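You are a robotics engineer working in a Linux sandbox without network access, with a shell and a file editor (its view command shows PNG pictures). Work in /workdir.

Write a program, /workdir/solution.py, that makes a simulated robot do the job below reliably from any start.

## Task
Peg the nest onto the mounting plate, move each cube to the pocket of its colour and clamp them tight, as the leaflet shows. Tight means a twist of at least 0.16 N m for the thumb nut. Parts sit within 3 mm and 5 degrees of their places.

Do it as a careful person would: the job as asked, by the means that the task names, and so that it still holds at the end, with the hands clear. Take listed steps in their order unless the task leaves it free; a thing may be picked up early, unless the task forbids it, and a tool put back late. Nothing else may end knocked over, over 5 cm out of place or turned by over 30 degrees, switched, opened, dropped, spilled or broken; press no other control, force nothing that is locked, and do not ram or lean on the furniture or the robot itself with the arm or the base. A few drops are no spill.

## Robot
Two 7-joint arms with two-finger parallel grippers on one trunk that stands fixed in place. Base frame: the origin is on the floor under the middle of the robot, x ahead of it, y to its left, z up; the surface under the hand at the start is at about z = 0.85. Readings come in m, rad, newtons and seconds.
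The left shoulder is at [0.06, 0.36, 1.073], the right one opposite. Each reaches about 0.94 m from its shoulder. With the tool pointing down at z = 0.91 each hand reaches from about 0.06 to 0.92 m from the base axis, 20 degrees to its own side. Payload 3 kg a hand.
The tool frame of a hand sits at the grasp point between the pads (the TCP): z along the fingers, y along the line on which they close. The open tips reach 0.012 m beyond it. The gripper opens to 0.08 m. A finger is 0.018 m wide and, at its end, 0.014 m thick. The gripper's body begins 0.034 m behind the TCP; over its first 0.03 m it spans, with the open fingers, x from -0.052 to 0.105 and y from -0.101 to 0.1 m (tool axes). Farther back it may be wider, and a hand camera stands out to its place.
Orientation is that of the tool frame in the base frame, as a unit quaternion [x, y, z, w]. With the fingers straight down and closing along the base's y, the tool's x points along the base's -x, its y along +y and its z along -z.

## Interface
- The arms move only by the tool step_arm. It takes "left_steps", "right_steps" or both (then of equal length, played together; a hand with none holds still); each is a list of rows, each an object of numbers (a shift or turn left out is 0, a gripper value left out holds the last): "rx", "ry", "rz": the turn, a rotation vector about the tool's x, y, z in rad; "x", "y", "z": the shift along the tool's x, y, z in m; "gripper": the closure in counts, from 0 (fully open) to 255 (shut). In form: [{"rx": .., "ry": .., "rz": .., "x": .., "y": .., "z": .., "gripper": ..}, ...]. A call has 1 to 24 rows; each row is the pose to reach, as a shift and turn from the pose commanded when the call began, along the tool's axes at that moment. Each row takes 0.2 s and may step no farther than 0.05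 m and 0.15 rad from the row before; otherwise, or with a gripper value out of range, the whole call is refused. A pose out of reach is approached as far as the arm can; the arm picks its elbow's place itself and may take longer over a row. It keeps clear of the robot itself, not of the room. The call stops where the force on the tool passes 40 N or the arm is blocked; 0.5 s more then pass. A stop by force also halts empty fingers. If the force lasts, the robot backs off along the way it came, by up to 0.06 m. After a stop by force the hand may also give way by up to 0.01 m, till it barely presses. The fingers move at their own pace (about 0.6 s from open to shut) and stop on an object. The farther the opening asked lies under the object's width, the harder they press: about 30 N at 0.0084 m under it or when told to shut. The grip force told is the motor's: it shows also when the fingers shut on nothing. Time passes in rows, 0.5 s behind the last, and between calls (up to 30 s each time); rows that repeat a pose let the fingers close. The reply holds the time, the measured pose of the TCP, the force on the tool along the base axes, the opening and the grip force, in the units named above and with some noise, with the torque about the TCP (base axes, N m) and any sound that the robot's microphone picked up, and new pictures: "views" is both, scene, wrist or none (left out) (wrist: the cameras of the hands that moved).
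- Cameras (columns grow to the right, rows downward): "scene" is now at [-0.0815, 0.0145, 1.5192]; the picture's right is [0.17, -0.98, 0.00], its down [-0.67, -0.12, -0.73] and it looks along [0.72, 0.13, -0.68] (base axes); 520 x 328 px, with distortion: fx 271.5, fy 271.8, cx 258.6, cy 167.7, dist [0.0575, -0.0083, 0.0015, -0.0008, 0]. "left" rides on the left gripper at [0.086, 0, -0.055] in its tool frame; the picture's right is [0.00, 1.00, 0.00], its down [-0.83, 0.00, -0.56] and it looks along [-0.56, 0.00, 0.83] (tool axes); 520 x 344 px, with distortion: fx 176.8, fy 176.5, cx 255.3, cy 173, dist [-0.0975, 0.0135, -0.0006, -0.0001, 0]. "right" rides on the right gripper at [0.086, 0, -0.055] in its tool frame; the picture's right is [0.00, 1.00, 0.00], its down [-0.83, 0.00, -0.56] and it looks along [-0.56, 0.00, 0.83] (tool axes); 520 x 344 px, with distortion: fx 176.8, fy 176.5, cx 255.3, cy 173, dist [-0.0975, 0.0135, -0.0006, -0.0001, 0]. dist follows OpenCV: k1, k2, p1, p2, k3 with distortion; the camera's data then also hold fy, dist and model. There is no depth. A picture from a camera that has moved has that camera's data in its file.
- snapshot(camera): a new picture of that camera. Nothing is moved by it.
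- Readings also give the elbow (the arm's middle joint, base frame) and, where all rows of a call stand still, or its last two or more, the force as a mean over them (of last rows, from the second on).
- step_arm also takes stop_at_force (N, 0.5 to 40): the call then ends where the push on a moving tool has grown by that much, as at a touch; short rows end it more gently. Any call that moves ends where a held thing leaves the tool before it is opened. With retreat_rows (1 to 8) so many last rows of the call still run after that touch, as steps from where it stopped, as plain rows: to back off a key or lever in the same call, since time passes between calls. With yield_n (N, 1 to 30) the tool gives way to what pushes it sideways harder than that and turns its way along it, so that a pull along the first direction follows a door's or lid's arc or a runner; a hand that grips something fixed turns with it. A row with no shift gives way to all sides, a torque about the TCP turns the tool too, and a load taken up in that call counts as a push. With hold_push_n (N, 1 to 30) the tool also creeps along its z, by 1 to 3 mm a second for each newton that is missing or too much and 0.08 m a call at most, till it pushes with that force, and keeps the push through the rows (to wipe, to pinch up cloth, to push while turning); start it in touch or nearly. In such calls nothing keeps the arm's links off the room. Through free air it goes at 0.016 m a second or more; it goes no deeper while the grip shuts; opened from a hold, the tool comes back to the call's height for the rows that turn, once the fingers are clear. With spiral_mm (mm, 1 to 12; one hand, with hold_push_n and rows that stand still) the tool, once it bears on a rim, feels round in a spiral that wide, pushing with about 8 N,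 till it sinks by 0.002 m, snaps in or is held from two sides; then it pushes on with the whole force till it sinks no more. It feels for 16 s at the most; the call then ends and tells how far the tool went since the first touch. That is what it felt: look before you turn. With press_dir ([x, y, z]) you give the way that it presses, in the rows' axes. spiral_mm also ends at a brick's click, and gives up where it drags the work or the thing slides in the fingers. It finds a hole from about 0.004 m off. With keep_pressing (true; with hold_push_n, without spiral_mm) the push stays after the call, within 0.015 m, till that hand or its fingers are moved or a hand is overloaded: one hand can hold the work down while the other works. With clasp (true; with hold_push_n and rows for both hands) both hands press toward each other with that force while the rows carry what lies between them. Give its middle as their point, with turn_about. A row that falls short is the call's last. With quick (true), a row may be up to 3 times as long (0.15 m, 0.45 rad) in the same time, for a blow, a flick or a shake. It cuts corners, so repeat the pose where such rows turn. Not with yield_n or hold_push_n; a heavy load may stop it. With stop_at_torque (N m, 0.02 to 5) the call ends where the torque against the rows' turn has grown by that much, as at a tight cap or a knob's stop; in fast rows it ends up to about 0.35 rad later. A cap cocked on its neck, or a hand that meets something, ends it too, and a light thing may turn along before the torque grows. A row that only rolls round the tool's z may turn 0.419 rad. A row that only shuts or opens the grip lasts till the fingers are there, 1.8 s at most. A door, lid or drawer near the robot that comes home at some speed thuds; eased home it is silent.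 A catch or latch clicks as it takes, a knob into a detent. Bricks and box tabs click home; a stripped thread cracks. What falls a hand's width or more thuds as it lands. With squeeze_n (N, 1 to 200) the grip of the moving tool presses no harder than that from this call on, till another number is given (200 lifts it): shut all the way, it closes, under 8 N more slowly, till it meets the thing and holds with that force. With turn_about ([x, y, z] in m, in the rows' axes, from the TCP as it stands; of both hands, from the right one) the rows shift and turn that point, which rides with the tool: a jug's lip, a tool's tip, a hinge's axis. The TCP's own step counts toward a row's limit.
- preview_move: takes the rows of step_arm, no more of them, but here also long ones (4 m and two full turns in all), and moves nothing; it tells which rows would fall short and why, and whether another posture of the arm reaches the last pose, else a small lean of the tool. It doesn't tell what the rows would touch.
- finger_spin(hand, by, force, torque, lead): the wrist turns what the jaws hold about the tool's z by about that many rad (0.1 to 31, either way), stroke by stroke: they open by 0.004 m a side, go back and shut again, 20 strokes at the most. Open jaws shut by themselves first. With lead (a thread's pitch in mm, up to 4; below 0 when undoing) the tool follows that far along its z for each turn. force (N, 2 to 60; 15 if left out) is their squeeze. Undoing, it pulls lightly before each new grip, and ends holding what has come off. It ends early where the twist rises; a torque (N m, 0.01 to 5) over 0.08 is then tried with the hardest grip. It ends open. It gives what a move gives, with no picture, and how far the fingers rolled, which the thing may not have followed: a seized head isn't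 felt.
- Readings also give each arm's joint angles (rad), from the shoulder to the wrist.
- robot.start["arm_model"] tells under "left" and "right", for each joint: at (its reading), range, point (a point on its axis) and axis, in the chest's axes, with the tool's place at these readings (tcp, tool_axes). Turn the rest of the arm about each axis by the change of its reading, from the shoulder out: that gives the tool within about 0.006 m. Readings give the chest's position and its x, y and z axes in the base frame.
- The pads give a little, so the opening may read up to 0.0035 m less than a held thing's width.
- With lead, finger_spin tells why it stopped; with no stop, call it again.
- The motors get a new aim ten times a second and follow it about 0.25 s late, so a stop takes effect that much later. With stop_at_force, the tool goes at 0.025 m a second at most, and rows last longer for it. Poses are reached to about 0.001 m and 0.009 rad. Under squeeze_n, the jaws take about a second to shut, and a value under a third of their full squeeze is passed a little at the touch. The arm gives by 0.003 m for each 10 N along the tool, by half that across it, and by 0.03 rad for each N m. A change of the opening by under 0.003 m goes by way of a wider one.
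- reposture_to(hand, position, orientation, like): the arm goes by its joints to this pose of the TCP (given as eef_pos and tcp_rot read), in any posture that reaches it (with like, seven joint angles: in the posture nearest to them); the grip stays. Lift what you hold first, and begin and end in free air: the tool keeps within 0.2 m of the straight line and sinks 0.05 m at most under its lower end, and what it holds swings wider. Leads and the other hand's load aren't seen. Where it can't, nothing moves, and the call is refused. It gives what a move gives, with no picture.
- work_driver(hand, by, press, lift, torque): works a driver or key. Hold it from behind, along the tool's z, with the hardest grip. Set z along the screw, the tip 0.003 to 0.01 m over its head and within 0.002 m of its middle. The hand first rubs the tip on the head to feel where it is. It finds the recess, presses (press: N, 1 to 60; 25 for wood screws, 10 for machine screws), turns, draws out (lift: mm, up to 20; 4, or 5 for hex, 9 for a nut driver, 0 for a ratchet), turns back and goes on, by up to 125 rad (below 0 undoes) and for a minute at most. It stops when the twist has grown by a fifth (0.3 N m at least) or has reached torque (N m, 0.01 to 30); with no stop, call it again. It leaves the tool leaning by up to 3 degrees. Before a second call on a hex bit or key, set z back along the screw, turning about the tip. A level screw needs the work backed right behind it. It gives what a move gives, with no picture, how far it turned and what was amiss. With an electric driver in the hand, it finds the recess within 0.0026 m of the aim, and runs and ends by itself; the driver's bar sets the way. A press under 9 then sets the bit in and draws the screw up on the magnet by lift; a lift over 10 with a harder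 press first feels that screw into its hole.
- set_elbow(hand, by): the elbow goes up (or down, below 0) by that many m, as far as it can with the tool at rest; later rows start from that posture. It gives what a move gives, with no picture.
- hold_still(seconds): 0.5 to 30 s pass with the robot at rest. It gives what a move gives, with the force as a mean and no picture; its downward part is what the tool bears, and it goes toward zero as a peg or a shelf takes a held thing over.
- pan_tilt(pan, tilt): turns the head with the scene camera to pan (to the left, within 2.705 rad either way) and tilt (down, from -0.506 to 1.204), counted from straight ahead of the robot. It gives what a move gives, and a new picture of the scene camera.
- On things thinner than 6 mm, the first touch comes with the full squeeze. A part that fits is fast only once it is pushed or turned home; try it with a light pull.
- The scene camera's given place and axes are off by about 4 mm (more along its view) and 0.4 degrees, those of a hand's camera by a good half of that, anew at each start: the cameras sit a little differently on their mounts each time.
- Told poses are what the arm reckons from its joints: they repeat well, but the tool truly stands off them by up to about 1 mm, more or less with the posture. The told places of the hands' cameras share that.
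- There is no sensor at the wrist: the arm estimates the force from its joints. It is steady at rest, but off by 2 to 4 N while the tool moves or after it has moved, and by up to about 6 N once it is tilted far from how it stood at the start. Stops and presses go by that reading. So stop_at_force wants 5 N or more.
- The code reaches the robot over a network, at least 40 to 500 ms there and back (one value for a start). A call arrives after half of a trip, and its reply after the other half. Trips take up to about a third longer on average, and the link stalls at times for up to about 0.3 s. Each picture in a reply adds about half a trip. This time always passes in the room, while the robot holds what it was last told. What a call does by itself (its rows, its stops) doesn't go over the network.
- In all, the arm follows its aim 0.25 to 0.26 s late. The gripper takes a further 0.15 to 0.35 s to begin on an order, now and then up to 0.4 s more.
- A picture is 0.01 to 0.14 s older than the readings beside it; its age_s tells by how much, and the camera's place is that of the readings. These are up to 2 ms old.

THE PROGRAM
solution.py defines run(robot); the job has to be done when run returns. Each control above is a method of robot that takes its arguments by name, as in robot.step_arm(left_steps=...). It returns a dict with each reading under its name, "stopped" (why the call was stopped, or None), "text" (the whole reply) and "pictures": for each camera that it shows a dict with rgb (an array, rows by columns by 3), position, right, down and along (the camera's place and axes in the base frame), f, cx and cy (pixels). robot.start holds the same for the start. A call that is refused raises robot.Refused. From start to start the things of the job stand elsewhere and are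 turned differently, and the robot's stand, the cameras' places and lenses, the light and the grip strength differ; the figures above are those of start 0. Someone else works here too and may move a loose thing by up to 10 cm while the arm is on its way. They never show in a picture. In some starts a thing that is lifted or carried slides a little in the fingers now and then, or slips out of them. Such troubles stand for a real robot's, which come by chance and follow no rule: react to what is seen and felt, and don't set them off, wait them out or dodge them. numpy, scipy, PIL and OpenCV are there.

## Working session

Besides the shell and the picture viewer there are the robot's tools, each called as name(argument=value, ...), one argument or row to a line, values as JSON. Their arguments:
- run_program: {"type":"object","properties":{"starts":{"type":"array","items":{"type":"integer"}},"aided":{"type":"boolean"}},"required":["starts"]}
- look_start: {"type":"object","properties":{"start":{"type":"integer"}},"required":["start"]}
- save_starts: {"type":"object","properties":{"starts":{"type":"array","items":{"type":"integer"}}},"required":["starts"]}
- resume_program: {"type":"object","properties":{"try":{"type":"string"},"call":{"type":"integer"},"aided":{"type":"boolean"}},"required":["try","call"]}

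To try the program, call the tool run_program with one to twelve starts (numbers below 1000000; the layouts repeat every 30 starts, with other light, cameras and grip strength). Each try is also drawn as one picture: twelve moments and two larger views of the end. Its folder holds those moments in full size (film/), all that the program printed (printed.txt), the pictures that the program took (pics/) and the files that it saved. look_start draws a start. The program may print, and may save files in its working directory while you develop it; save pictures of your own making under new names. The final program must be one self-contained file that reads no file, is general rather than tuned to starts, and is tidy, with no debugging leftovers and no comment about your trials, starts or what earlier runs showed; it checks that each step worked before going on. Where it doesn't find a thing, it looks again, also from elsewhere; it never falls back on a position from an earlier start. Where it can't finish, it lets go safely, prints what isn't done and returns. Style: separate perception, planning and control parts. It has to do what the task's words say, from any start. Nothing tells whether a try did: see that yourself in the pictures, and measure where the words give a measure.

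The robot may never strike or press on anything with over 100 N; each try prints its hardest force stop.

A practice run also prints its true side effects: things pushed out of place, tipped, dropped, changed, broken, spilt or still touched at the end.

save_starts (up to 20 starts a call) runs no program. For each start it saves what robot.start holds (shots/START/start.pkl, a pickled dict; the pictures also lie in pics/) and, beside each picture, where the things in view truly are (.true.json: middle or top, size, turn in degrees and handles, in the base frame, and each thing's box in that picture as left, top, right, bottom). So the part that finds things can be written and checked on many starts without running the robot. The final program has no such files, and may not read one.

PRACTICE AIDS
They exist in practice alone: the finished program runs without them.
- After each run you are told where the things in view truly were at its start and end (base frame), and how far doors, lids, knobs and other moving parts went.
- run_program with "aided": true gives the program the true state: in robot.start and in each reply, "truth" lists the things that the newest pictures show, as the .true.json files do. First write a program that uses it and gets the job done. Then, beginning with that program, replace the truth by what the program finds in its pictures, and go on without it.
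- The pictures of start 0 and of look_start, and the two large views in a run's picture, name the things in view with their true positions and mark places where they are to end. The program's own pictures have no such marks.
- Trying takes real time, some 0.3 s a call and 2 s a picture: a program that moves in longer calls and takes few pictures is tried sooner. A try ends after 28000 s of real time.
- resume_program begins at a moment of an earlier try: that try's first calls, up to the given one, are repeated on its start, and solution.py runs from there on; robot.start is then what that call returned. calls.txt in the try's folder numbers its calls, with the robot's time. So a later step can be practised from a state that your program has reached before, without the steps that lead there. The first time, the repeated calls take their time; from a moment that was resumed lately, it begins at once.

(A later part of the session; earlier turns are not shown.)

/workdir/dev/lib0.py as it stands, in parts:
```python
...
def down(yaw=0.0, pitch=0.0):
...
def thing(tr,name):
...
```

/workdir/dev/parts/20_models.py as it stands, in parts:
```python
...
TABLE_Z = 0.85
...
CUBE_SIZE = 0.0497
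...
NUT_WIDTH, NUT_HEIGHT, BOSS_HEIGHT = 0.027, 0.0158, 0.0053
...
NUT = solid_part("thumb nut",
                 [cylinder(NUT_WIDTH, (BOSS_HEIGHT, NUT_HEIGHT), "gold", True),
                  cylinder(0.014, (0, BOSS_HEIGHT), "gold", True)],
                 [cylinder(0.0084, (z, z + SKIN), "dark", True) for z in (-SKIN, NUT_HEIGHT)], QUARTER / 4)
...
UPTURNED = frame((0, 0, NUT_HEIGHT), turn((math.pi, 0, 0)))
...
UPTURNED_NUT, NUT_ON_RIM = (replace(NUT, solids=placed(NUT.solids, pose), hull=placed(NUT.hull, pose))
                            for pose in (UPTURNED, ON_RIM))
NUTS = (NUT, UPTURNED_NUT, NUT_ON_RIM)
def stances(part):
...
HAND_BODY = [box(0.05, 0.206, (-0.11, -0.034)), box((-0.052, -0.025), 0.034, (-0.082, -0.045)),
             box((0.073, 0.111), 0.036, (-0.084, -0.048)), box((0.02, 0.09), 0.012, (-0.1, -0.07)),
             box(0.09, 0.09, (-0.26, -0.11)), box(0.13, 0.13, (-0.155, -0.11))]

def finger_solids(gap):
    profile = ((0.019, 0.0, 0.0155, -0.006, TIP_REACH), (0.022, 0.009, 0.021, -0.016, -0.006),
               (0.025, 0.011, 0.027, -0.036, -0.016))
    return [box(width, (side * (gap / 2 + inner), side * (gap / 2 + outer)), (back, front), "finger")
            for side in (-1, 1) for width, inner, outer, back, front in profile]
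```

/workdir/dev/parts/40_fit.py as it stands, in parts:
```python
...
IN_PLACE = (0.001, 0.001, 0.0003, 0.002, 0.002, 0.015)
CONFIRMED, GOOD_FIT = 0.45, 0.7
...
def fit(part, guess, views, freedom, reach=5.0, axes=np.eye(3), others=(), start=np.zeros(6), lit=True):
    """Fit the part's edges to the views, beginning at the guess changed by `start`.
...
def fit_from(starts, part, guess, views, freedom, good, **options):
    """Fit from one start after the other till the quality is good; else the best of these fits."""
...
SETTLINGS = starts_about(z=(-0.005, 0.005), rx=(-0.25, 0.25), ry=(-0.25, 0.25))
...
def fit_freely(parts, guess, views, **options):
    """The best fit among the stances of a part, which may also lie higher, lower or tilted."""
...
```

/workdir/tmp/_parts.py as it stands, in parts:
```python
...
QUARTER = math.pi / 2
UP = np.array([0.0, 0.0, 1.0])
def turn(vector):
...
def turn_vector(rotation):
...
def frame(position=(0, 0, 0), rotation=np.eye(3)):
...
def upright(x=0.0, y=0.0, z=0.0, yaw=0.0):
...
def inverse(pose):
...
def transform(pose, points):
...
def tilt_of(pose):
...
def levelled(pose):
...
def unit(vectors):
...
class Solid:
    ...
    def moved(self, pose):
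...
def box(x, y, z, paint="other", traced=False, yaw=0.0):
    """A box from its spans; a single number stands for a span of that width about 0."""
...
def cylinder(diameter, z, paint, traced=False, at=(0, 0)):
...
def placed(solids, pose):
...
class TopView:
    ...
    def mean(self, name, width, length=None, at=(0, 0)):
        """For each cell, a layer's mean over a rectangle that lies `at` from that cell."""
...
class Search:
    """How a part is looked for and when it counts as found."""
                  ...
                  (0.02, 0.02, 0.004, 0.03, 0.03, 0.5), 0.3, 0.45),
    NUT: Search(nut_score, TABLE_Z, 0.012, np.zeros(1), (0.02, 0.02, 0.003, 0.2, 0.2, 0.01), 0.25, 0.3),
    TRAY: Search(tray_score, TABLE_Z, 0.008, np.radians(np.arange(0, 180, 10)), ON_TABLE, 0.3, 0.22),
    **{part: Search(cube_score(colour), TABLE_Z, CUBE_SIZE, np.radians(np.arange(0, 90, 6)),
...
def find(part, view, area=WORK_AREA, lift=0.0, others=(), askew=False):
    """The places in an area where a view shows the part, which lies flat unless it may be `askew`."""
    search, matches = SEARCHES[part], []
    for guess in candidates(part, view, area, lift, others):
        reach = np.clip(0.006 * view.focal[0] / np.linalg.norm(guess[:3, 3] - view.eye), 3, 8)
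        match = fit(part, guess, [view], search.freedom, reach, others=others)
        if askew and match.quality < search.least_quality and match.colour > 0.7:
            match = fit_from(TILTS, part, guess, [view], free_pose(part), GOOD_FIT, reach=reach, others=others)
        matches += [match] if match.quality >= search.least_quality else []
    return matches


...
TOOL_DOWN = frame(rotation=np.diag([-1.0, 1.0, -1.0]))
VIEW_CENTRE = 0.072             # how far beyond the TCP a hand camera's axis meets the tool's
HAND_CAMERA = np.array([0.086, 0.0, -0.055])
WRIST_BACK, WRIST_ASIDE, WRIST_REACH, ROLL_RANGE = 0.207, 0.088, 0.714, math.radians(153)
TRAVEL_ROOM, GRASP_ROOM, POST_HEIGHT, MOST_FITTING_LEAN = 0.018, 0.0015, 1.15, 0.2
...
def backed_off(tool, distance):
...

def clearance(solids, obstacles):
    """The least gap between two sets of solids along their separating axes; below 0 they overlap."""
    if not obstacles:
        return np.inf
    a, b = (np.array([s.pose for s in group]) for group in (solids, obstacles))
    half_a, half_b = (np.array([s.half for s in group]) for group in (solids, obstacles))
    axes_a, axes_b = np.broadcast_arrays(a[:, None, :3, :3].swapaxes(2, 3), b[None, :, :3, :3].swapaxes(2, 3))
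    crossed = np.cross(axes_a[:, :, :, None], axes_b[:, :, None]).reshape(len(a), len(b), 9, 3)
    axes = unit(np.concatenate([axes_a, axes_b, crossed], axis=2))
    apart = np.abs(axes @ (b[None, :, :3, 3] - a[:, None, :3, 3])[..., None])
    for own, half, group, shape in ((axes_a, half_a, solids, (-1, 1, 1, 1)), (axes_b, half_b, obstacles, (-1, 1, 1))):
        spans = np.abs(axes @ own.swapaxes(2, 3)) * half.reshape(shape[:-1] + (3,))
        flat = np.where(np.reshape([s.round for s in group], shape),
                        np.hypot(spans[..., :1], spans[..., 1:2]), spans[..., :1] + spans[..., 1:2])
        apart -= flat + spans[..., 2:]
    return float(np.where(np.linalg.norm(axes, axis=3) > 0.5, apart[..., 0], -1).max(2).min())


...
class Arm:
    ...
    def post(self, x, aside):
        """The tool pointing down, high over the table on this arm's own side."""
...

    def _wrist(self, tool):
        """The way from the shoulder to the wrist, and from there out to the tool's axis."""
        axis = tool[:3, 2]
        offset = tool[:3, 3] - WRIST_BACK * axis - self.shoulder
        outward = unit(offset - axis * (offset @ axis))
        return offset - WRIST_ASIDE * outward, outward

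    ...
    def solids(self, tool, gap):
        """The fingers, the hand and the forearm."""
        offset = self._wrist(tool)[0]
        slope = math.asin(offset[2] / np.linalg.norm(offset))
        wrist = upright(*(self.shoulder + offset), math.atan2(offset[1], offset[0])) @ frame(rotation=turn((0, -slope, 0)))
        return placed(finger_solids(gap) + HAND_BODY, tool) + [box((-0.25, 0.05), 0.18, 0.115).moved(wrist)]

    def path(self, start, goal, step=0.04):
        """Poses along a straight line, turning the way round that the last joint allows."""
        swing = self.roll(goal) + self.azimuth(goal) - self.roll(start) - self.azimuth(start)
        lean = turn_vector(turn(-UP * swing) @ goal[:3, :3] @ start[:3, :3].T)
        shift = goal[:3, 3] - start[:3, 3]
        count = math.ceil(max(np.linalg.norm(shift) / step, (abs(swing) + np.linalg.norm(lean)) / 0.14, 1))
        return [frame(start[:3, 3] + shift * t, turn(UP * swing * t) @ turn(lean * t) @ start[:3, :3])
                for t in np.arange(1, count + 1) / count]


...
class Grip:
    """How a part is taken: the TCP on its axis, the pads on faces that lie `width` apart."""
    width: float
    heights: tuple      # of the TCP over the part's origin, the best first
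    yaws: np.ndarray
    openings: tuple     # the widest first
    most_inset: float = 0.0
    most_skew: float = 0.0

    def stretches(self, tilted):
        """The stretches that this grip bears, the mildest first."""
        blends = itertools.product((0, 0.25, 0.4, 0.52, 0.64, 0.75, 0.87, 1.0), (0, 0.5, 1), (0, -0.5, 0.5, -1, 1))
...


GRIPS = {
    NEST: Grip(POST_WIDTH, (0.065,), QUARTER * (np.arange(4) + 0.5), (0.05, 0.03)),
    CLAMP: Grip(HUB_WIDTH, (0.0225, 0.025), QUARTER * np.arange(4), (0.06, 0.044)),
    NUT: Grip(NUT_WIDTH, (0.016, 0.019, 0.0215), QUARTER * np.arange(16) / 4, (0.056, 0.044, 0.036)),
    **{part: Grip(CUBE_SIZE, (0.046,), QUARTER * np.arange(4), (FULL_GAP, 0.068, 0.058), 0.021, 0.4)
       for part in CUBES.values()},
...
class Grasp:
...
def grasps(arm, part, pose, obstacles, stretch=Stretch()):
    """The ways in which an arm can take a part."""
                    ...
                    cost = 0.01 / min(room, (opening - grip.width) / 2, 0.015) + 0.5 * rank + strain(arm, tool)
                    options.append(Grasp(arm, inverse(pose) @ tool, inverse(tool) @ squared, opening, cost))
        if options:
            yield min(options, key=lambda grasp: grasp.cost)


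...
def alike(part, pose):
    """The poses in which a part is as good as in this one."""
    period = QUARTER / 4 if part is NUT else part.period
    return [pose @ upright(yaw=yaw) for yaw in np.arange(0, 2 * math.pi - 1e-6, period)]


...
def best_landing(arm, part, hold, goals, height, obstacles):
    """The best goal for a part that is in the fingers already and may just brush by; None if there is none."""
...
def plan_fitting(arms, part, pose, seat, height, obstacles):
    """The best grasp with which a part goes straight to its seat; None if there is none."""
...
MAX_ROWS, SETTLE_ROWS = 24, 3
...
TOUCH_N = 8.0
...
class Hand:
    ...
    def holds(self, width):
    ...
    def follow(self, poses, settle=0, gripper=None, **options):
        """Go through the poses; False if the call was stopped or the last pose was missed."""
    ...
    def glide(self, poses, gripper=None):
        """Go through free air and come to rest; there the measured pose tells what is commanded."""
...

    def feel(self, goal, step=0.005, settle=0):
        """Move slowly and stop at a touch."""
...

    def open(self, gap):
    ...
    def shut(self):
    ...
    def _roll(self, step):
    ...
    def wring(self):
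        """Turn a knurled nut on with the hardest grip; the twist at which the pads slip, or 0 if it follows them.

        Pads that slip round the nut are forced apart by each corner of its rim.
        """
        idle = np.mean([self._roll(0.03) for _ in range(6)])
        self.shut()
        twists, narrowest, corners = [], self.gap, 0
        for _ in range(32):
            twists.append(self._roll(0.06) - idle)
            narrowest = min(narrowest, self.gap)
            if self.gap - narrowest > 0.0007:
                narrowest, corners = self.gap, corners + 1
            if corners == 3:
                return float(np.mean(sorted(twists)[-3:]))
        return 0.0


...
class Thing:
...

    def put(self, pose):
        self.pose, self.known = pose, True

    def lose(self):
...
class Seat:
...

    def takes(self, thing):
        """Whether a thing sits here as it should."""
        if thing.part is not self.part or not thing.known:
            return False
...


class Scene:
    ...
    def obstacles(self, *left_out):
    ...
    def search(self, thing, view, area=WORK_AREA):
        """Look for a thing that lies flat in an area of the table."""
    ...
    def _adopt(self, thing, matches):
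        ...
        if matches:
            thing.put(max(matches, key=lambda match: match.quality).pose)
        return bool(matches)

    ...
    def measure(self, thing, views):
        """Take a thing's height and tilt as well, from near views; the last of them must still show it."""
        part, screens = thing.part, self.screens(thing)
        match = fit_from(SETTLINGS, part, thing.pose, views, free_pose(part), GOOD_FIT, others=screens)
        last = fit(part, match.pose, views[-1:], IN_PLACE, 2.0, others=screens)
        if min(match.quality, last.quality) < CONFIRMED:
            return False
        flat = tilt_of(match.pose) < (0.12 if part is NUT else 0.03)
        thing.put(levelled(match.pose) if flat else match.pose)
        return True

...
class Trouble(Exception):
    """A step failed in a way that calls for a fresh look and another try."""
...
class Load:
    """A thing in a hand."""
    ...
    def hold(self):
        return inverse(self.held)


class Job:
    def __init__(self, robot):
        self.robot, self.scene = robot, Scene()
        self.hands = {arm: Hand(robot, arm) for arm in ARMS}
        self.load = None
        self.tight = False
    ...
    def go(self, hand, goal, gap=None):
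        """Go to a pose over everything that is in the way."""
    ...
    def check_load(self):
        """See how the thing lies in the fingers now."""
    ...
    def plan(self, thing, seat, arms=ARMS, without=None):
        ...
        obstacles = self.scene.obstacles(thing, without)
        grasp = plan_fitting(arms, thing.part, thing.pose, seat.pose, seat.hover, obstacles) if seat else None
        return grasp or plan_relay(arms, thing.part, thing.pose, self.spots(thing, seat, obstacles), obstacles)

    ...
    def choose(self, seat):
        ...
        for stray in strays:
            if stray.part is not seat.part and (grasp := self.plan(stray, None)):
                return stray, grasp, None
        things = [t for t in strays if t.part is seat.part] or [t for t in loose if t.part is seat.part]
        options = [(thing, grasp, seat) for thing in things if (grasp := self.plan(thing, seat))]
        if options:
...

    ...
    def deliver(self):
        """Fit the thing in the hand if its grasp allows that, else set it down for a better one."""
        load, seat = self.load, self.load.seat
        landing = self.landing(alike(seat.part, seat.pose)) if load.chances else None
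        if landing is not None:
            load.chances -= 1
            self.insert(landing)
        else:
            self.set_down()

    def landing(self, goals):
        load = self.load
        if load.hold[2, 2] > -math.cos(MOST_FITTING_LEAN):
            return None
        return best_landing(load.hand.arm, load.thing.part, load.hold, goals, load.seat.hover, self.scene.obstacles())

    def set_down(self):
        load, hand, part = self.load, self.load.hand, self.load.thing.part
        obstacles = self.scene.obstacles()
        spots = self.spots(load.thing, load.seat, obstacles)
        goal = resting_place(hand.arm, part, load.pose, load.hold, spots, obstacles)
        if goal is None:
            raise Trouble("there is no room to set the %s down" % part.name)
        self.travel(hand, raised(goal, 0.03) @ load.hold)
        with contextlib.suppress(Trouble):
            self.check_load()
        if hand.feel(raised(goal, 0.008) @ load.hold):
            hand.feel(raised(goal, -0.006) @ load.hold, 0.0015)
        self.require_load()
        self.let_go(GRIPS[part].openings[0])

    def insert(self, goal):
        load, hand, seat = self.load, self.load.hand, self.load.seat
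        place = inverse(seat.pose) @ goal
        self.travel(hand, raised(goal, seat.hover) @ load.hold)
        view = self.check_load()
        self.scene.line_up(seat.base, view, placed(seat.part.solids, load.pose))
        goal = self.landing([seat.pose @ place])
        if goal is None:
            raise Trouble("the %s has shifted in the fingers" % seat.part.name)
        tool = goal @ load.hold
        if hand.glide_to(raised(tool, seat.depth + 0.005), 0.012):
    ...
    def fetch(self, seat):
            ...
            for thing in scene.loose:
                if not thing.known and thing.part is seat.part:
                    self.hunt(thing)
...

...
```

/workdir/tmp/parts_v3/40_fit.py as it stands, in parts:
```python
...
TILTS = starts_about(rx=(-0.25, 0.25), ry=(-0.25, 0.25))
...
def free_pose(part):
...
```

```bash
cd /workdir && grep -v start118 tmp/o.txt | grep 'z0.8[56]. ' | awk '{for(i=1;i<=NF;i++) if($i=="margin") print $(i+1), $0}' | sort -n | cut -d' ' -f2-; grep -h "fit thumb nut.*any multi v2" runs/028_start1[01][0-7]/log.txt | cut -c1-150 | head -30
```

```text
028_start112 187 tt 17 z0.857 0.78*1.00 z0.8478 t14 | 0.62*0.98 z0.8541 t29 | 0.50*0.92 z0.8472 t 6 margin 0.18 2.2s
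028_start114 144 tt 18 z0.857 0.73*1.00 z0.8474 t10 | 0.54*1.00 z0.8527 t12 | 0.42*0.97 z0.8441 t18 margin 0.20 2.3s
020_start66 145 tt  0 z0.858 0.84*0.98 z0.8496 t 3 | 0.60*1.00 z0.8548 t 3 | 0.44*0.93 z0.8477 t 4 margin 0.22 3.2s
028_start110 147 tt  0 z0.858 0.85*1.00 z0.8496 t 6 | 0.63*1.00 z0.8551 t10 | 0.49*0.93 z0.8469 t 9 margin 0.22 2.3s
028_start116 175 tt  0 z0.858 0.88*0.99 z0.8496 t 3 | 0.65*1.00 z0.8546 t 2 | 0.44*0.88 z0.8481 t14 margin 0.22 2.4s
028_start107 160 tt  0 z0.858 0.80*1.00 z0.8494 t 3 | 0.58*1.00 z0.8547 t 1 | 0.41*0.98 z0.8467 t 8 margin 0.23 2.4s
020_start82 164 tt 17 z0.857 0.76*1.00 z0.8492 t13 | 0.52*1.00 z0.8544 t13 | 0.47*0.92 z0.8466 t 2 margin 0.24 2.3s
020_start82 180 tt 17 z0.857 0.79*1.00 z0.8494 t15 | 0.55*1.00 z0.8546 t14 | 0.45*0.95 z0.8451 t 7 margin 0.24 2.2s
020_start64 131 tt  0 z0.858 0.84*0.99 z0.8490 t 6 | 0.59*1.00 z0.8545 t 5 | 0.46*0.97 z0.8482 t 4 margin 0.25 3.7s
020_start70 155 tt  0 z0.858 0.77*0.98 z0.8492 t 1 | 0.50*1.00 z0.8564 t25 | 0.43*1.00 z0.8472 t 3 margin 0.25 3.3s
020_start82 172 tt 17 z0.857 0.78*1.00 z0.8494 t14 | 0.54*1.00 z0.8547 t14 | 0.50*0.96 z0.8464 t 5 margin 0.25 2.3s
020_start82 204 tt 17 z0.857 0.80*1.00 z0.8488 t16 | 0.55*1.00 z0.8539 t15 | 0.47*0.97 z0.8456 t 4 margin 0.25 2.3s
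020_start82 212 tt 17 z0.857 0.79*1.00 z0.8492 t15 | 0.54*1.00 z0.8545 t33 | 0.50*0.95 z0.8430 t 0 margin 0.25 2.4s
020_start82 228 tt 17 z0.857 0.80*1.00 z0.8488 t17 | 0.55*1.00 z0.8535 t35 | 0.48*0.97 z0.8420 t 1 margin 0.25 2.1s
020_start82 196 tt 17 z0.857 0.80*1.00 z0.8495 t16 | 0.54*1.00 z0.8547 t15 | 0.52*0.92 z0.8432 t 7 margin 0.26 2.5s
020_start82 220 tt 17 z0.857 0.78*1.00 z0.8492 t16 | 0.54*0.98 z0.8573 t23 | 0.49*0.94 z0.8475 t 9 margin 0.26 2.3s
020_start83 157 tt  0 z0.858 0.84*1.00 z0.8502 t 4 | 0.58*1.00 z0.8553 t 4 | 0.42*0.96 z0.8478 t 2 margin 0.26 2.4s
020_start86 236 tt  0 z0.858 0.93*0.99 z0.8486 t 4 | 0.67*1.00 z0.8540 t 3 | 0.49*0.97 z0.8435 t 3 margin 0.26 2.2s
028_start106 156 tt  0 z0.858 0.89*0.99 z0.8494 t 4 | 0.62*1.00 z0.8548 t 4 | 0.49*0.94 z0.8464 t10 margin 0.26 1.8s
028_start112 166 tt 17 z0.857 0.84*1.00 z0.8483 t16 | 0.58*0.99 z0.8534 t16 | 0.55*0.95 z0.8453 t 3 margin 0.26 2.3s
028_start93 144 tt  0 z0.858 0.89*0.98 z0.8487 t 3 | 0.61*1.00 z0.8540 t 3 | 0.62*0.98 z0.8461 t10 margin 0.26 3.3s
028_start95 156 tt  0 z0.858 0.85*1.00 z0.8500 t 4 | 0.59*1.00 z0.8552 t 8 | 0.47*0.87 z0.8483 t10 margin 0.26 2.4s
020_start61 145 tt  0 z0.858 0.88*1.00 z0.8493 t 2 | 0.60*1.00 z0.8543 t 2 | 0.50*0.96 z0.8455 t 4 margin 0.27 3.6s
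020_start67 170 tt  0 z0.858 0.89*0.96 z0.8495 t 3 | 0.59*1.00 z0.8546 t 3 | 0.53*0.92 z0.8468 t 8 margin 0.27 2.7s
020_start74 175 tt  0 z0.858 0.87*0.99 z0.8497 t 5 | 0.60*1.00 z0.8551 t 4 | 0.41*0.93 z0.8463 t 8 margin 0.27 2.2s
020_start79 157 tt 17 z0.857 0.92*0.98 z0.8490 t15 | 0.63*1.00 z0.8542 t15 | 0.49*0.98 z0.8462 t 8 margin 0.27 2.7s
020_start82 188 tt 17 z0.857 0.82*1.00 z0.8492 t17 | 0.55*1.00 z0.8543 t16 | 0.45*0.99 z0.8460 t 4 margin 0.27 2.7s
020_start82 236 tt 17 z0.857 0.82*1.00 z0.8491 t16 | 0.55*1.00 z0.8544 t16 | 0.47*0.99 z0.8431 t 7 margin 0.27 2.4s
028_start102 158 tt  0 z0.858 0.87*0.99 z0.8494 t 2 | 0.59*1.00 z0.8547 t 3 | 0.49*0.97 z0.8464 t 4 margin 0.27 2.0s
028_start105 176 tt  0 z0.858 0.93*0.96 z0.8496 t 3 | 0.63*1.00 z0.8548 t 3 | 0.54*0.91 z0.8478 t 8 margin 0.27 2.3s
020_start61 157 tt 19 z0.857 0.93*0.99 z0.8493 t19 | 0.64*1.00 z0.8541 t17 | 0.45*1.00 z0.8460 t 5 margin 0.28 3.6s
020_start67 158 tt  0 z0.858 0.87*0.99 z0.8499 t 4 | 0.59*1.00 z0.8550 t 3 | 0.45*0.98 z0.8470 t 7 margin 0.28 2.3s
028_start117 157 tt 17 z0.857 0.90*1.00 z0.8495 t17 | 0.63*0.98 z0.8543 t18 | 0.44*1.00 z0.8450 t 3 margin 0.28 3.4s
   fit thumb nut (0.5441 0.1639 0.8492 y-0.0 t2.4) d [-1.6  0.1  1.6] q 0.87/0.99 n228 any multi v2 err [-0.2 -1.  -0.8] dyaw 35.0 truetilt 0
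   fit thumb nut (0.6146 -0.0509 0.9479 y-67.4 t5.1) d [ 0.4 -0.3 -2.3] q 0.76/0.97 n229 any multi v2 err [-0.2 -0.6 -1.2] dyaw 34.6 truetilt 0
   fit thumb nut (0.6150 -0.0507 0.9403 y-67.4 t6.6) d [ 0.4  0.2 -0.9] q 0.66/0.97 n230 any multi v2 err [ 0.1 -0.6 -0.8] dyaw 35.6 truetilt 0
   fit thumb nut (0.8349 0.2987 0.8497 y0.1 t3.0) d [-1.  -0.3  1.2] q 0.93/0.97 n219 any multi v2 err [ 0.5 -0.1 -0.4] dyaw -36.9 truetilt 0
   fit thumb nut (0.6653 0.0977 0.9483 y-44.8 t3.4) d [ 0.8 -1.8 -1.7] q 0.83/0.99 n227 any multi v2 err [ 0.4 -0.8 -0.7] dyaw -36.8 truetilt 0
   fit thumb nut (0.6656 0.0977 0.9407 y-44.8 t3.2) d [ 0.2  0.  -0.2] q 0.80/0.99 n229 any multi v2 err [ 0.5 -0.8 -0.3] dyaw -36.8 truetilt 0
   fit thumb nut (0.6650 0.0979 0.9413 y-44.8 t3.2) d [-0.6  0.1  0.6] q 0.74/1.00 n231 any multi v2 err [ 0.2 -0.7  0.3] dyaw -36.8 truetilt 0
   fit thumb nut (0.6660 0.0981 0.9412 y-44.8 t3.4) d [1.  0.2 0.2] q 0.79/0.99 n231 any multi v2 err [ 0.6 -0.7  0.2] dyaw -36.8 truetilt 0
   fit thumb nut (0.6654 0.0977 0.9409 y-44.8 t3.2) d [-0.6 -0.4 -0.3] q 0.78/0.99 n229 any multi v2 err [ 0.5 -0.9 -0.1] dyaw -36.8 truetilt 0
   fit thumb nut (0.6657 0.0974 0.9407 y-44.8 t3.7) d [ 0.4 -0.3 -0.3] q 0.76/0.99 n229 any multi v2 err [ 0.7 -1.1 -0.3] dyaw -36.8 truetilt 0
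   fit thumb nut (0.5619 0.4350 0.8495 y0.1 t4.5) d [ 0.3 -0.2 -0.6] q 0.89/0.98 n232 any multi v2 err [ 0.3  0.4 -0.6] dyaw -23.9 truetilt 0
   fit thumb nut (0.6155 -0.0518 0.9491 y-21.8 t5.5) d [ 1.  -2.1 -0.8] q 0.76/0.98 n225 any multi v2 err [ 0.1 -0.1  0. ] dyaw -23.8 truetilt 0
   fit thumb nut (0.6156 -0.0509 0.9417 y-21.8 t5.7) d [0.1 0.9 0.9] q 0.74/0.97 n224 any multi v2 err [-0.1  0.6  0.7] dyaw -23.8 truetilt 0
   fit thumb nut (0.5592 0.1938 0.8493 y0.1 t3.4) d [-1.2  0.2  1.5] q 0.80/1.00 n234 any multi v2 err [ 0.2  0.3 -0.7] dyaw 3.1 truetilt 0
   fit thumb nut (0.6653 -0.1022 0.9485 y0.2 t6.7) d [ 1.2 -1.7 -1.5] q 0.73/1.00 n230 any multi v2 err [ 0.7  0.5 -0.6] dyaw 4.2 truetilt 0
   fit thumb nut (0.6648 -0.1004 0.9409 y0.2 t5.7) d [-0.5  1.8 -0.1] q 0.67/0.99 n230 any multi v2 err [ 0.   0.8 -0.1] dyaw 4.2 truetilt 0
   fit thumb nut (0.4568 0.3887 0.8496 y-1.0 t6.0) d [ 0.  -0.5 -0.2] q 0.86/1.00 n226 any multi v2 err [-0.  -0.5 -0.4] dyaw -39.0 truetilt 0
   fit thumb nut (0.6134 0.0482 0.9480 y0.3 t4.4) d [ 0.3 -1.8 -2.1] q 0.84/1.00 n226 any multi v2 err [-0.2 -0.3 -1. ] dyaw -39.7 truetilt 0
   fit thumb nut (0.6139 0.0478 0.9407 y0.3 t4.1) d [ 0.6 -0.3 -0.4] q 0.76/1.00 n229 any multi v2 err [-0.6 -0.8 -0.3] dyaw -38.7 truetilt 0
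   fit thumb nut (0.6141 0.0485 0.9415 y0.3 t3.7) d [0.1 0.7 0.8] q 0.70/1.00 n230 any multi v2 err [-0.4 -0.3  0.5] dyaw -38.7 truetilt 0
   fit thumb nut (0.6141 0.0480 0.9409 y0.3 t4.0) d [ 0.  -0.5 -0.1] q 0.69/0.99 n229 any multi v2 err [-0.5 -0.6 -0.1] dyaw -38.7 truetilt 0
   fit thumb nut (0.6782 0.0202 0.8484 y0.1 t16.4) d [ 0.1 -0.5 -0.3] q 0.84/1.00 n226 any multi v2 err [ 0.   0.7 -1. ] dyaw 17.1 truetilt 17
   fit thumb nut (0.5790 0.0816 0.8482 y31.2 t17.9) d [-0.6 -0.4 -0.2] q 0.74/0.99 n223 any multi v2 err [ 0.5  1.1 -1.2] dyaw 15.2 truetilt 17
   fit thumb nut (0.6659 -0.1008 0.9488 y67.9 t5.5) d [ 1.2 -0.  -0.9] q 0.76/0.98 n225 any multi v2 err [ 0.3  0.6 -0.2] dyaw 19.9 truetilt 0
   fit thumb nut (0.6650 -0.0994 0.9408 y67.9 t5.5) d [-1.   1.5  0. ] q 0.75/0.97 n227 any multi v2 err [-0.1  1.9 -0.3] dyaw 27.9 truetilt 0
   fit thumb nut (0.5213 0.3578 0.8492 y-2.0 t18.2) d [-0.4  0.4  1.1] q 0.76/1.00 n227 any multi v2 err [-0.2  0.8 -0.2] dyaw -40.0 truetilt 18
   fit thumb nut (0.7146 -0.0004 0.9482 y-44.9 t3.6) d [ 0.2 -1.1 -1.6] q 0.74/0.97 n231 any multi v2 err [ 0.1  0.7 -0.8] dyaw -41.9 truetilt 0
   fit thumb nut (0.7138 -0.0012 0.9409 y-44.9 t4.7) d [-0.7 -0.8  0. ] q 0.61/0.99 n230 any multi v2 err [-0.6  0.2 -0.1] dyaw -22.9 truetilt 0
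   fit thumb nut (0.5596 0.2552 0.8497 y-0.0 t3.5) d [-0.5  0.5  0.6] q 0.88/0.98 n237 any multi v2 err [ 0.8 -1.4 -0.3] dyaw -23.0 truetilt 0
   fit thumb nut (0.6661 0.0981 0.9486 y-0.3 t3.2) d [ 1.  -1.5 -1.4] q 0.80/0.99 n233 any multi v2 err [ 1.1 -0.5 -0.4] dyaw -23.3 truetilt 0
```

```bash
cd /workdir && cat > dev/ed.py <<'E'
def sub(f,a,b,n=1):
    f='/workdir/dev/parts/'+[x for x in __import__('os').listdir('/workdir/dev/parts') if x.startswith(f)][0]
    s=open(f).read(); assert s.count(a)>=1,(f,a)
    assert n==0 or s.count(a)==1,('many',f,a)
    open(f,'w').write(s.replace(a,b))
E
python3 - <<'E'
import sys; sys.path.insert(0,'dev')
from ed import sub
sub('50','''    NUT: Search(nut_score, TABLE_Z, 0.012, np.zeros(1), (0.02, 0.02, 0.003, 0.2, 0.2, 0.01), 0.25, 0.3),
''','''    **dict.fromkeys(NUTS, Search(nut_score, TABLE_Z, 0.012, np.zeros(1), (0.02, 0.02, 0.003, 0.2, 0.2, 0.01), 0.2, 0.3)),
''')
sub('50','''        if askew and match.quality < search.least_quality and match.colour > 0.7:
            match = fit_from(TILTS, part, guess, [view], free_pose(part), GOOD_FIT, reach=reach, others=others)
''','''        if askew and match.quality < search.least_quality and match.colour > 0.6:
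            match = fit_freely(stances(part), guess, [view], reach=reach, others=others)
''')
sub('75','''    def put(self, pose):
        self.pose, self.known = pose, True
''','''    def put(self, pose, stance=None):
        self.part, self.pose, self.known = stance or self.part, pose, True
''')
sub('75','''            thing.put(max(matches, key=lambda match: match.quality).pose)
''','''            best = max(matches, key=lambda match: match.quality)
            thing.put(best.pose, best.part)
''')
sub('75','''        """Take a thing's height and tilt as well, from near views; the last of them must still show it."""
        part, screens = thing.part, self.screens(thing)
        match = fit_from(SETTLINGS, part, thing.pose, views, free_pose(part), GOOD_FIT, others=screens)
        last = fit(part, match.pose, views[-1:], IN_PLACE, 2.0, others=screens)
        if min(match.quality, last.quality) < CONFIRMED:
            return False
        flat = tilt_of(match.pose) < (0.12 if part is NUT else 0.03)
        thing.put(levelled(match.pose) if flat else match.pose)
''','''        """Take a thing's stance, height and tilt as well, from near views; the last of them must still show it."""
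        screens = self.screens(thing)
        match = fit_freely([thing.part] if thing.seated else stances(thing.part), thing.pose, views, others=screens)
        last = fit(match.part, match.pose, views[-1:], IN_PLACE, 2.0, others=screens)
        if min(match.quality, last.quality) < CONFIRMED:
            return False
        flat = tilt_of(match.pose) < (0.12 if match.part in NUTS else 0.03)
        thing.put(levelled(match.pose) if flat else match.pose, match.part)
''')
sub('75','''    def takes(self, thing):
''','''    def wants(self, thing):
        return thing.part in stances(self.part)

    def takes(self, thing):
''')
# planning
sub('60','''    most_skew: float = 0.0

''','''    most_skew: float = 0.0
    topple: float = 0.0     # the lean with which the part is set down, so that it falls over

''')
sub('60','''    **{part: Grip(CUBE_SIZE''','''    UPTURNED_NUT: Grip(NUT_WIDTH, (0.0142, 0.0165), QUARTER * np.arange(16) / 4, (0.056, 0.044, 0.036)),
    NUT_ON_RIM: Grip(NUT_WIDTH, (0.017, 0.02), np.array([0, math.pi]), (0.056, 0.044), topple=0.7),
    **{part: Grip(CUBE_SIZE''')
sub('60','''                    options.append(Grasp(arm, inverse(pose) @ tool, inverse(tool) @ squared, opening, cost))
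''','''                    held = frame(rotation=turn((0, grip.topple, 0))) @ inverse(tool) @ squared
                    options.append(Grasp(arm, inverse(pose) @ tool, held, opening, cost))
''')
sub('60','''    period = QUARTER / 4 if part is NUT else part.period
    return [pose @ upright(yaw=yaw) for yaw in np.arange(0, 2 * math.pi - 1e-6, period)]
''','''    return [pose @ upright(yaw=yaw) for yaw in np.arange(0, 2 * math.pi - 1e-6, part.period)]
''')
sub('60','''        """The fingers, the hand and the forearm."""
        offset = self._wrist(tool)[0]
        slope = math.asin(offset[2] / np.linalg.norm(offset))
        wrist = upright(*(self.shoulder + offset), math.atan2(offset[1], offset[0])) @ frame(rotation=turn((0, -slope, 0)))
        return placed(finger_solids(gap) + HAND_BODY, tool) + [box((-0.25, 0.05), 0.18, 0.115).moved(wrist)]
''','''        """The fingers, the hand and the forearm; in line with the tool, the forearm may roll any way."""
        offset = self._wrist(tool)[0]
        slope = frame(rotation=turn((0, -math.asin(offset[2] / np.linalg.norm(offset)), 0)))
        wrist = upright(*(self.shoulder + offset), math.atan2(offset[1], offset[0])) @ slope
        rolled = [ROLLED_FOREARM] if tool[:3, 2] @ unit(offset) > 0.6 else []
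        return placed(finger_solids(gap) + HAND_BODY + rolled, tool) + [FOREARM.moved(wrist)]
''')
sub('60','''        lean = turn_vector(turn(-UP * swing) @ goal[:3, :3] @ start[:3, :3].T)
        shift = goal[:3, 3] - start[:3, 3]
        count = math.ceil(max(np.linalg.norm(shift) / step, (abs(swing) + np.linalg.norm(lean)) / 0.14, 1))
        return [frame(start[:3, 3] + shift * t, turn(UP * swing * t) @ turn(lean * t) @ start[:3, :3])
                for t in np.arange(1, count + 1) / count]
''','''        return straight(start, goal, step, swing)
''')
sub('60','''def clearance(solids''','''def straight(start, goal, step, swing=0.0):
    """Poses along a straight line, which swing about the vertical and lean by the rest of the turn."""
    lean = turn_vector(turn(-UP * swing) @ goal[:3, :3] @ start[:3, :3].T)
    shift = goal[:3, 3] - start[:3, 3]
    count = math.ceil(max(np.linalg.norm(shift) / step, (abs(swing) + np.linalg.norm(lean)) / 0.14, 1))
    return [frame(start[:3, 3] + shift * t, turn(UP * swing * t) @ turn(lean * t) @ start[:3, :3])
            for t in np.arange(1, count + 1) / count]


def clearance(solids''')
sub('60','''    def _wrist(self, tool):
''','''    def meeting(self, giving):
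        """The poses by which this hand comes to face the other, crosswise to it: upright, tipped, and there."""
        ready = self.post(MEETING[0], 0.24) @ upright(yaw=0 if giving else self.sign * -QUARTER)
        there = frame(MEETING, turn((-self.sign * QUARTER, 0, 0)) @ ready[:3, :3])
        return ready, backed_off(there, 0.1), there

    def _wrist(self, tool):
''')
sub('60','''HAND_CAMERA = ''','''MEETING = (0.54, 0.0, 1.14)     # where a part is passed from hand to hand
HAND_CAMERA = ''')
sub('20','''

def finger_solids''','''FOREARM = box((-0.25, 0.05), 0.18, 0.115)                       # about the wrist, x along the forearm
ROLLED_FOREARM = cylinder(0.3, (-0.3, -0.17), "other")          # in the tool's frame


def finger_solids''')
# control
sub('70','''        """Turn a knurled nut on with the hardest grip; the twist at which the pads slip, or 0 if it follows them.

        Pads that slip round the nut are forced apart by each corner of its rim.
        """
        idle = np.mean([self._roll(0.03) for _ in range(6)])
        self.shut()
        twists, narrowest, corners = [], self.gap, 0
        for _ in range(32):
            twists.append(self._roll(0.06) - idle)
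            narrowest = min(narrowest, self.gap)
            if self.gap - narrowest > 0.0007:
                narrowest, corners = self.gap, corners + 1
            if corners == 3:
                return float(np.mean(sorted(twists)[-3:]))
        return 0.0
''','''        """Turn a knurled nut on with the hardest grip; the twist at which the pads slip, or 0 if it follows them.

        Pads that slip round the nut are forced apart by each corner of its rim, and there they twist hardest.
        """
        idle = np.mean([self._roll(0.03) for _ in range(6)])
        self.shut()
        twists, gaps = [], []
        for count in range(36):
            twists.append(self._roll(0.06) - idle)
            gaps.append(self.gap)
            if count > 18 and gaps[-1] - min(gaps[-4:]) > 0.00055:
                return float(np.mean(sorted(twists)[-4:]))
        return 0.0
''')
sub('70','''    def feel(self, goal''','''    def tip_to(self, goal, step=0.03):
        """Glide with the least turn, for poses in which the tool does not point down."""
        return self.glide(straight(self.aim, goal, step))

    def feel(self, goal''')
# job
sub('80','''        grasp = plan_fitting(arms, thing.part, thing.pose, seat.pose, seat.hover, obstacles) if seat else None
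        return grasp or plan_relay''','''        fits = seat and thing.part is seat.part
        grasp = plan_fitting(arms, thing.part, thing.pose, seat.pose, seat.hover, obstacles) if fits else None
        return grasp or plan_relay''')
sub('80','''            if stray.part is not seat.part and''','''            if not seat.wants(stray) and''')
sub('80','''        things = [t for t in strays if t.part is seat.part] or [t for t in loose if t.part is seat.part]
''','''        things = list(filter(seat.wants, strays)) or list(filter(seat.wants, loose))
''')
sub('80','''                if not thing.known and thing.part is seat.part:''','''                if not thing.known and seat.wants(thing):''')
sub('80','''        """Fit the thing in the hand if its grasp allows that, else set it down for a better one."""
        load, seat = self.load, self.load.seat
        landing = self.landing(alike(seat.part, seat.pose)) if load.chances else None
        if landing is not None:
            load.chances -= 1
            self.insert(landing)
        else:
            self.set_down()

    def landing(self, goals):
        load = self.load
        if load.hold[2, 2] > -math.cos(MOST_FITTING_LEAN):
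            return None
        return best_landing(load.hand.arm, load.thing.part, load.hold, goals, load.seat.hover, self.scene.obstacles())
''','''        """Fit the thing in the hand if its grasp allows that, else set it down for a better one."""
        load, seat = self.load, self.load.seat
        load.chances -= 1
        if load.chances >= 0 and load.plumb and load.thing.part is UPTURNED_NUT:
            self.hand_over()
        elif load.chances >= 0 and (goal := self.landing(alike(seat.part, seat.pose))) is not None:
            self.insert(goal)
        else:
            self.set_down()

    def landing(self, goals):
        load, seat = self.load, self.load.seat
        if load.plumb and load.thing.part is seat.part:
            return best_landing(load.hand.arm, seat.part, load.hold, goals, seat.hover, self.scene.obstacles())
        return None

    def hand_over(self):
        """Turn the upturned nut over by passing it to the other hand, face to face."""
        load, grip = self.load, GRIPS[NUT]
        giver, taker = sorted(self.hands.values(), key=lambda hand: hand is not load.hand)
        ways = {hand: hand.arm.meeting(hand is giver) for hand in (taker, giver)}
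        self.go(taker, ways[taker][0], grip.openings[0])
        self.go(giver, ways[giver][0])
        try:
            if not all(hand.tip_to(pose) for hand, pose in ((taker, ways[taker][1]), (giver, ways[giver][2]))):
                raise Trouble("the hands did not come to face each other")
            self.check_load()
            nut = load.pose @ UPTURNED
            tool = frame(transform(nut, UP * grip.heights[0]), ways[taker][2][:3, :3])
            taker.tip_to(backed_off(tool, 0.04))
            if not taker.follow(straight(taker.aim, tool, 0.004), SETTLE_ROWS, stop_at_force=TOUCH_N):
                raise Trouble("the hands met before the nut was between the fingers")
            taker.shut()
            if not taker.holds(grip.width):
                raise Trouble("the other hand missed the nut")
            giver.open(grip.openings[0])
            load.thing.part = NUT
            self.load = Load(taker, load.thing, inverse(upright(z=grip.heights[0]) @ TOOL_DOWN), load.seat, 2)
        finally:
            for hand in sorted(ways, key=lambda hand: hand is self.load.hand):
                if hand is not self.load.hand:
                    hand.open(grip.openings[0])
                hand.tip_to(ways[hand][1], 0.015)
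                hand.tip_to(ways[hand][0])
''')
sub('80','''        return inverse(self.held)

''','''        return inverse(self.held)

    @property
    def plumb(self):
        """Whether the thing stands upright under a tool that points about straight down."""
        return self.held[2, 2] < -math.cos(MOST_FITTING_LEAN)

''')
E
cat dev/t_plan.py | head -60
```

```text
from t_lib import *
import json
def layout(s):
    T={}
    for c in ('scene','left','right'):
        for t in json.load(open(f'shots/{s}/pics/000_{c}.true.json'))['things']:
            T[(t['name'],tuple(t.get('centre',())))]=t
    T=list(T.values())
    tray=[t for t in T if 'tray' in t['name']][0]['centre']
    plate=upright(tray[0]-0.05,tray[1]-0.31,0.865)
    things=[[NAMES[t['name']],truepose(t)] for t in T if t['name'] in NAMES]
    fixed=placed(PLATE.hull+BACKDROP,plate)+placed(TRAY.hull,upright(tray[0],tray[1],0.85))
    return plate,things,fixed
if __name__=='__main__':
  for s in (map(int,sys.argv[1:]) if sys.argv[1:] else range(30)):
    plate,things,fixed=layout(s)
    steps=[(NEST,plate,0.048)]+[(CUBES[c],plate@upright(i*POCKET_OFFSET,j*POCKET_OFFSET,POCKET_Z),0.048) for c,i,j in POCKETS]+[(CLAMP,plate@upright(0,0,0.056,QUARTER/2),0.077),(NUT,plate@upright(0,0,STUD_Z-0.008),0.048)]
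    done=set();o=[];t0=time.time()
    for part,seat,h in steps:
        k=min((k for k,t in enumerate(things) if t[0] is part and k not in done),key=lambda k:things[k][1][0,3])
        if part is NUT and things[k][1][2,3]<0.849: things[k][1]=things[k][1]@frame((0,0,0.008))@frame(rotation=things[k][1][:3,:3].T@turn((0,0.3,0))@things[k][1][:3,:3])@frame((0,0,-0.008))
        for _ in range(3):
            obs=fixed+[x for n,t in enumerate(things) if n!=k for x in placed(t[0].hull,t[1])]
            pose=things[k][1]
            g=plan_fitting(ARMS,part,pose,seat,h,obs); final=g is not None
            if not final:
                spots=free_spots(part,pose,plate,seat,obs); g=plan_relay(ARMS,part,pose,spots,obs)
            if g is None: o.append(part.name+' NONE'); things[k][1]=seat;break
            goal=seat if final else resting_place(g.arm,part,pose,inverse(g.held),spots,obs)
            lean=math.degrees(math.acos(min(1,-g.hold[2,2])))
            o.append(f"{part.name.split()[0 if 'cube' in part.name else -1][:2]}:{g.arm.side[0]}{g.cost:.1f}"+('' if final else f"[{lean:.0f},{np.hypot(*g.hold[:2,3])*1000:.0f},s{np.linalg.norm(turn_vector((g.hold@g.held)[:3,:3])):.1f},o{g.opening*1000:.0f}>{goal[0,3]:.2f},{goal[1,3]:.2f}]"))
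            things[k][1]=goal
            if final: break
        done.add(k)
    print(s,f'{time.time()-t0:.0f}s',' '.join(o))
```

```bash
cd /workdir && python3 - <<'E'
import sys; sys.path.insert(0,'dev')
from ed import sub
sub('80','''        ways = {hand: hand.arm.meeting(hand is giver) for hand in (taker, giver)}
        self.go(taker, ways[taker][0], grip.openings[0])
        self.go(giver, ways[giver][0])
''','''        ways = {hand: hand.arm.meeting(hand is giver) for hand in (giver, taker)}
        self.go(giver, ways[giver][0])
        self.go(taker, ways[taker][0], grip.openings[0])
''')
E
OMP_NUM_THREADS=1 timeout 570 python3 dev/t_plan.py
```

```text
0 2s ne:l1.7 bl:r2.5 bl:r2.2 re:r12.4[14,10,s0.0,o80>0.78,-0.22] re:r1.4 wh:r1.6 cl:l1.3 nu:l1.9
1 2s ne:l1.2 bl:r1.7 bl:r12.1[14,0,s0.0,o80>0.76,-0.37] bl:r1.8 re:r1.6 wh:r2.3 cl:l1.3 nu:l1.0
2 1s ne:l1.6 bl:l2.6 bl:r1.8 re:r17.5[23,0,s0.0,o80>0.78,-0.17] re:r1.8 wh:r2.2 cl:l1.3 nu:l1.0
3 1s ne:l1.3 bl:r1.4 bl:r1.5 re:r1.4 wh:r14.5[37,0,s0.0,o80>0.78,-0.35] wh:r1.4 cl:l1.5 nu:l1.3
4 1s ne:l1.2 bl:r1.7 bl:r1.8 re:r1.6 wh:r2.1 cl:l1.3 nu:l6.6
5 2s ne:l1.0 bl:r1.7 bl:r2.5 re:r1.6 wh:r12.6[23,0,s0.0,o80>0.76,-0.19] wh:r1.7 cl:l1.3 nu:l2.6
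6 1s ne:l1.2 bl:r1.7 bl:r1.8 re:r1.5 wh:r23.6[50,0,s0.2,o80>0.76,-0.25] wh:r1.6 cl:l1.3 nu:l6.2
7 3s ne:r1.3 bl:r1.5 bl:r15.1[14,0,s0.0,o80>0.76,-0.36] bl:r1.4 re:r1.4 wh:r32.2[43,10,s0.4,o80>0.76,-0.36] wh:r1.4 cl:l2.0 nu:l1.7
8 2s ne:l1.6 bl:r1.4 bl:r1.5 re:r1.3 wh:r1.3 cl:l1.6 nu:l1.3
9 2s ne:l1.3 bl:r1.6 bl:r1.7 re:r1.5 wh:r1.5 cl:l1.4 nu:l1.4
10 2s ne:l1.1 bl:r1.6 bl:r1.7 re:r14.8[30,0,s0.2,o80>0.76,-0.19] re:r1.4 wh:r1.6 cl:l1.4 nu:l1.2
11 2s ne:l1.5 bl:r1.4 bl:r12.7[23,0,s0.0,o80>0.78,-0.37] bl:r1.3 re:r1.5 wh:r1.4 cl:l1.8 nu:l1.6
12 2s ne:l1.3 bl:r1.5 bl:r12.9[14,0,s0.0,o80>0.76,-0.26] bl:r1.6 re:r1.4 wh:r14.6[37,0,s0.0,o80>0.76,-0.44] wh:r1.4 cl:l1.6 nu:l1.7
13 1s ne:l1.1 bl:r1.7 bl:l11.6[14,0,s0.0,o80>0.73,-0.13] bl:r1.8 re:r1.5 wh:r1.6 cl:l1.3 nu:l1.2
14 1s ne:l1.4 bl:r11.4[0,0,s0.0,o80>0.62,-0.13] bl:l1.8 bl:r14.5[37,0,s0.0,o80>0.80,-0.31] bl:r1.8 re:r2.0 wh:r1.4 cl:l1.3 nu:l1.8
15 1s ne:l1.7 bl:r10.9[0,0,s0.0,o80>0.66,-0.08] bl:l1.6 bl:r12.5[23,0,s0.0,o80>0.78,-0.26] bl:r1.8 re:r2.7 wh:r1.7 cl:l1.3 nu:l2.3
16 1s ne:l1.3 bl:r1.4 bl:r15.5[43,0,s0.0,o80>0.76,-0.26] bl:r1.5 re:r1.4 wh:r1.4 cl:l1.6 nu:l1.3
17 2s ne:r2.0 bl:r1.4 bl:r12.8[14,0,s0.2,o80>0.78,-0.34] bl:r1.5 re:r1.4 wh:r12.1[14,0,s0.0,o80>0.78,-0.43] wh:r1.4 cl:l1.8 nu:l1.6
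18 2s ne:l1.2 bl:r1.5 bl:r1.7 re:r1.4 wh:r1.5 cl:l1.4 nu:l1.2
19 2s ne:l2.2 bl:r1.8 bl:r12.6[14,10,s0.0,o80>0.80,-0.32] bl:r1.4 re:r25.1[43,21,s0.0,o80>0.80,-0.38] re:r1.4 wh:r1.4 cl:l1.8 nu:l1.6
20 2s ne:l1.8 bl:r1.7 bl:r18.4[43,10,s0.0,o80>0.76,-0.37] bl:r1.8 re:r1.5 wh:r1.8 cl:l1.3 nu:l1.0
21 1s ne:l1.3 bl:r1.6 bl:r2.3 re:r1.4 wh:r1.5 cl:l1.4 nu:l1.2
22 2s ne:l1.5 bl:r15.1[23,0,s0.0,o80>0.78,-0.31] bl:r1.4 bl:r11.9[14,0,s0.0,o80>0.78,-0.40] bl:r1.5 re:r1.4 wh:r1.4 cl:l1.8 nu:l2.5
23 2s ne:l1.2 bl:r12.5[23,0,s0.0,o80>0.78,-0.44] bl:r1.4 bl:r28.1[50,11,s0.2,o68>0.72,-0.23] bl:r1.5 re:r1.4 wh:r2.2 cl:l1.5 nu:l2.9
24 1s ne:l1.2 bl:r2.5 bl:r11.5[14,0,s0.0,o80>0.80,-0.33] bl:r1.6 re:r1.5 wh:r1.9 cl:l1.3 nu:l1.0
25 1s ne:l1.2 bl:r1.5 bl:r1.6 re:r1.4 wh:r12.1[14,0,s0.0,o80>0.78,-0.42] wh:r1.4 cl:l1.4 nu:l2.4
26 3s ne:l1.3 bl:r10.7[0,0,s0.0,o80>0.54,-0.20] bl:l2.1 bl:r20.8[43,10,s0.2,o80>0.78,-0.29] bl:r1.8 re:r1.8 wh:r1.7 cl:l1.3 nu:l1.0
27 2s ne:l1.5 bl:r1.5 bl:r11.4[14,0,s0.0,o80>0.76,-0.47] bl:r1.5 re:r1.3 wh:r13.4[30,0,s0.0,o80>0.76,-0.29] wh:r1.4 cl:l1.6 nu:l1.3
28 2s ne:r1.4 bl:r1.4 bl:r1.9 re:r1.4 wh:r1.5 cl:l1.9 nu:l1.6
29 2s ne:l1.6 bl:r1.5 bl:r1.6 re:r12.4[14,0,s0.0,o80>0.78,-0.42] re:r1.4 wh:r1.4 cl:l1.4 nu:l1.1
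```

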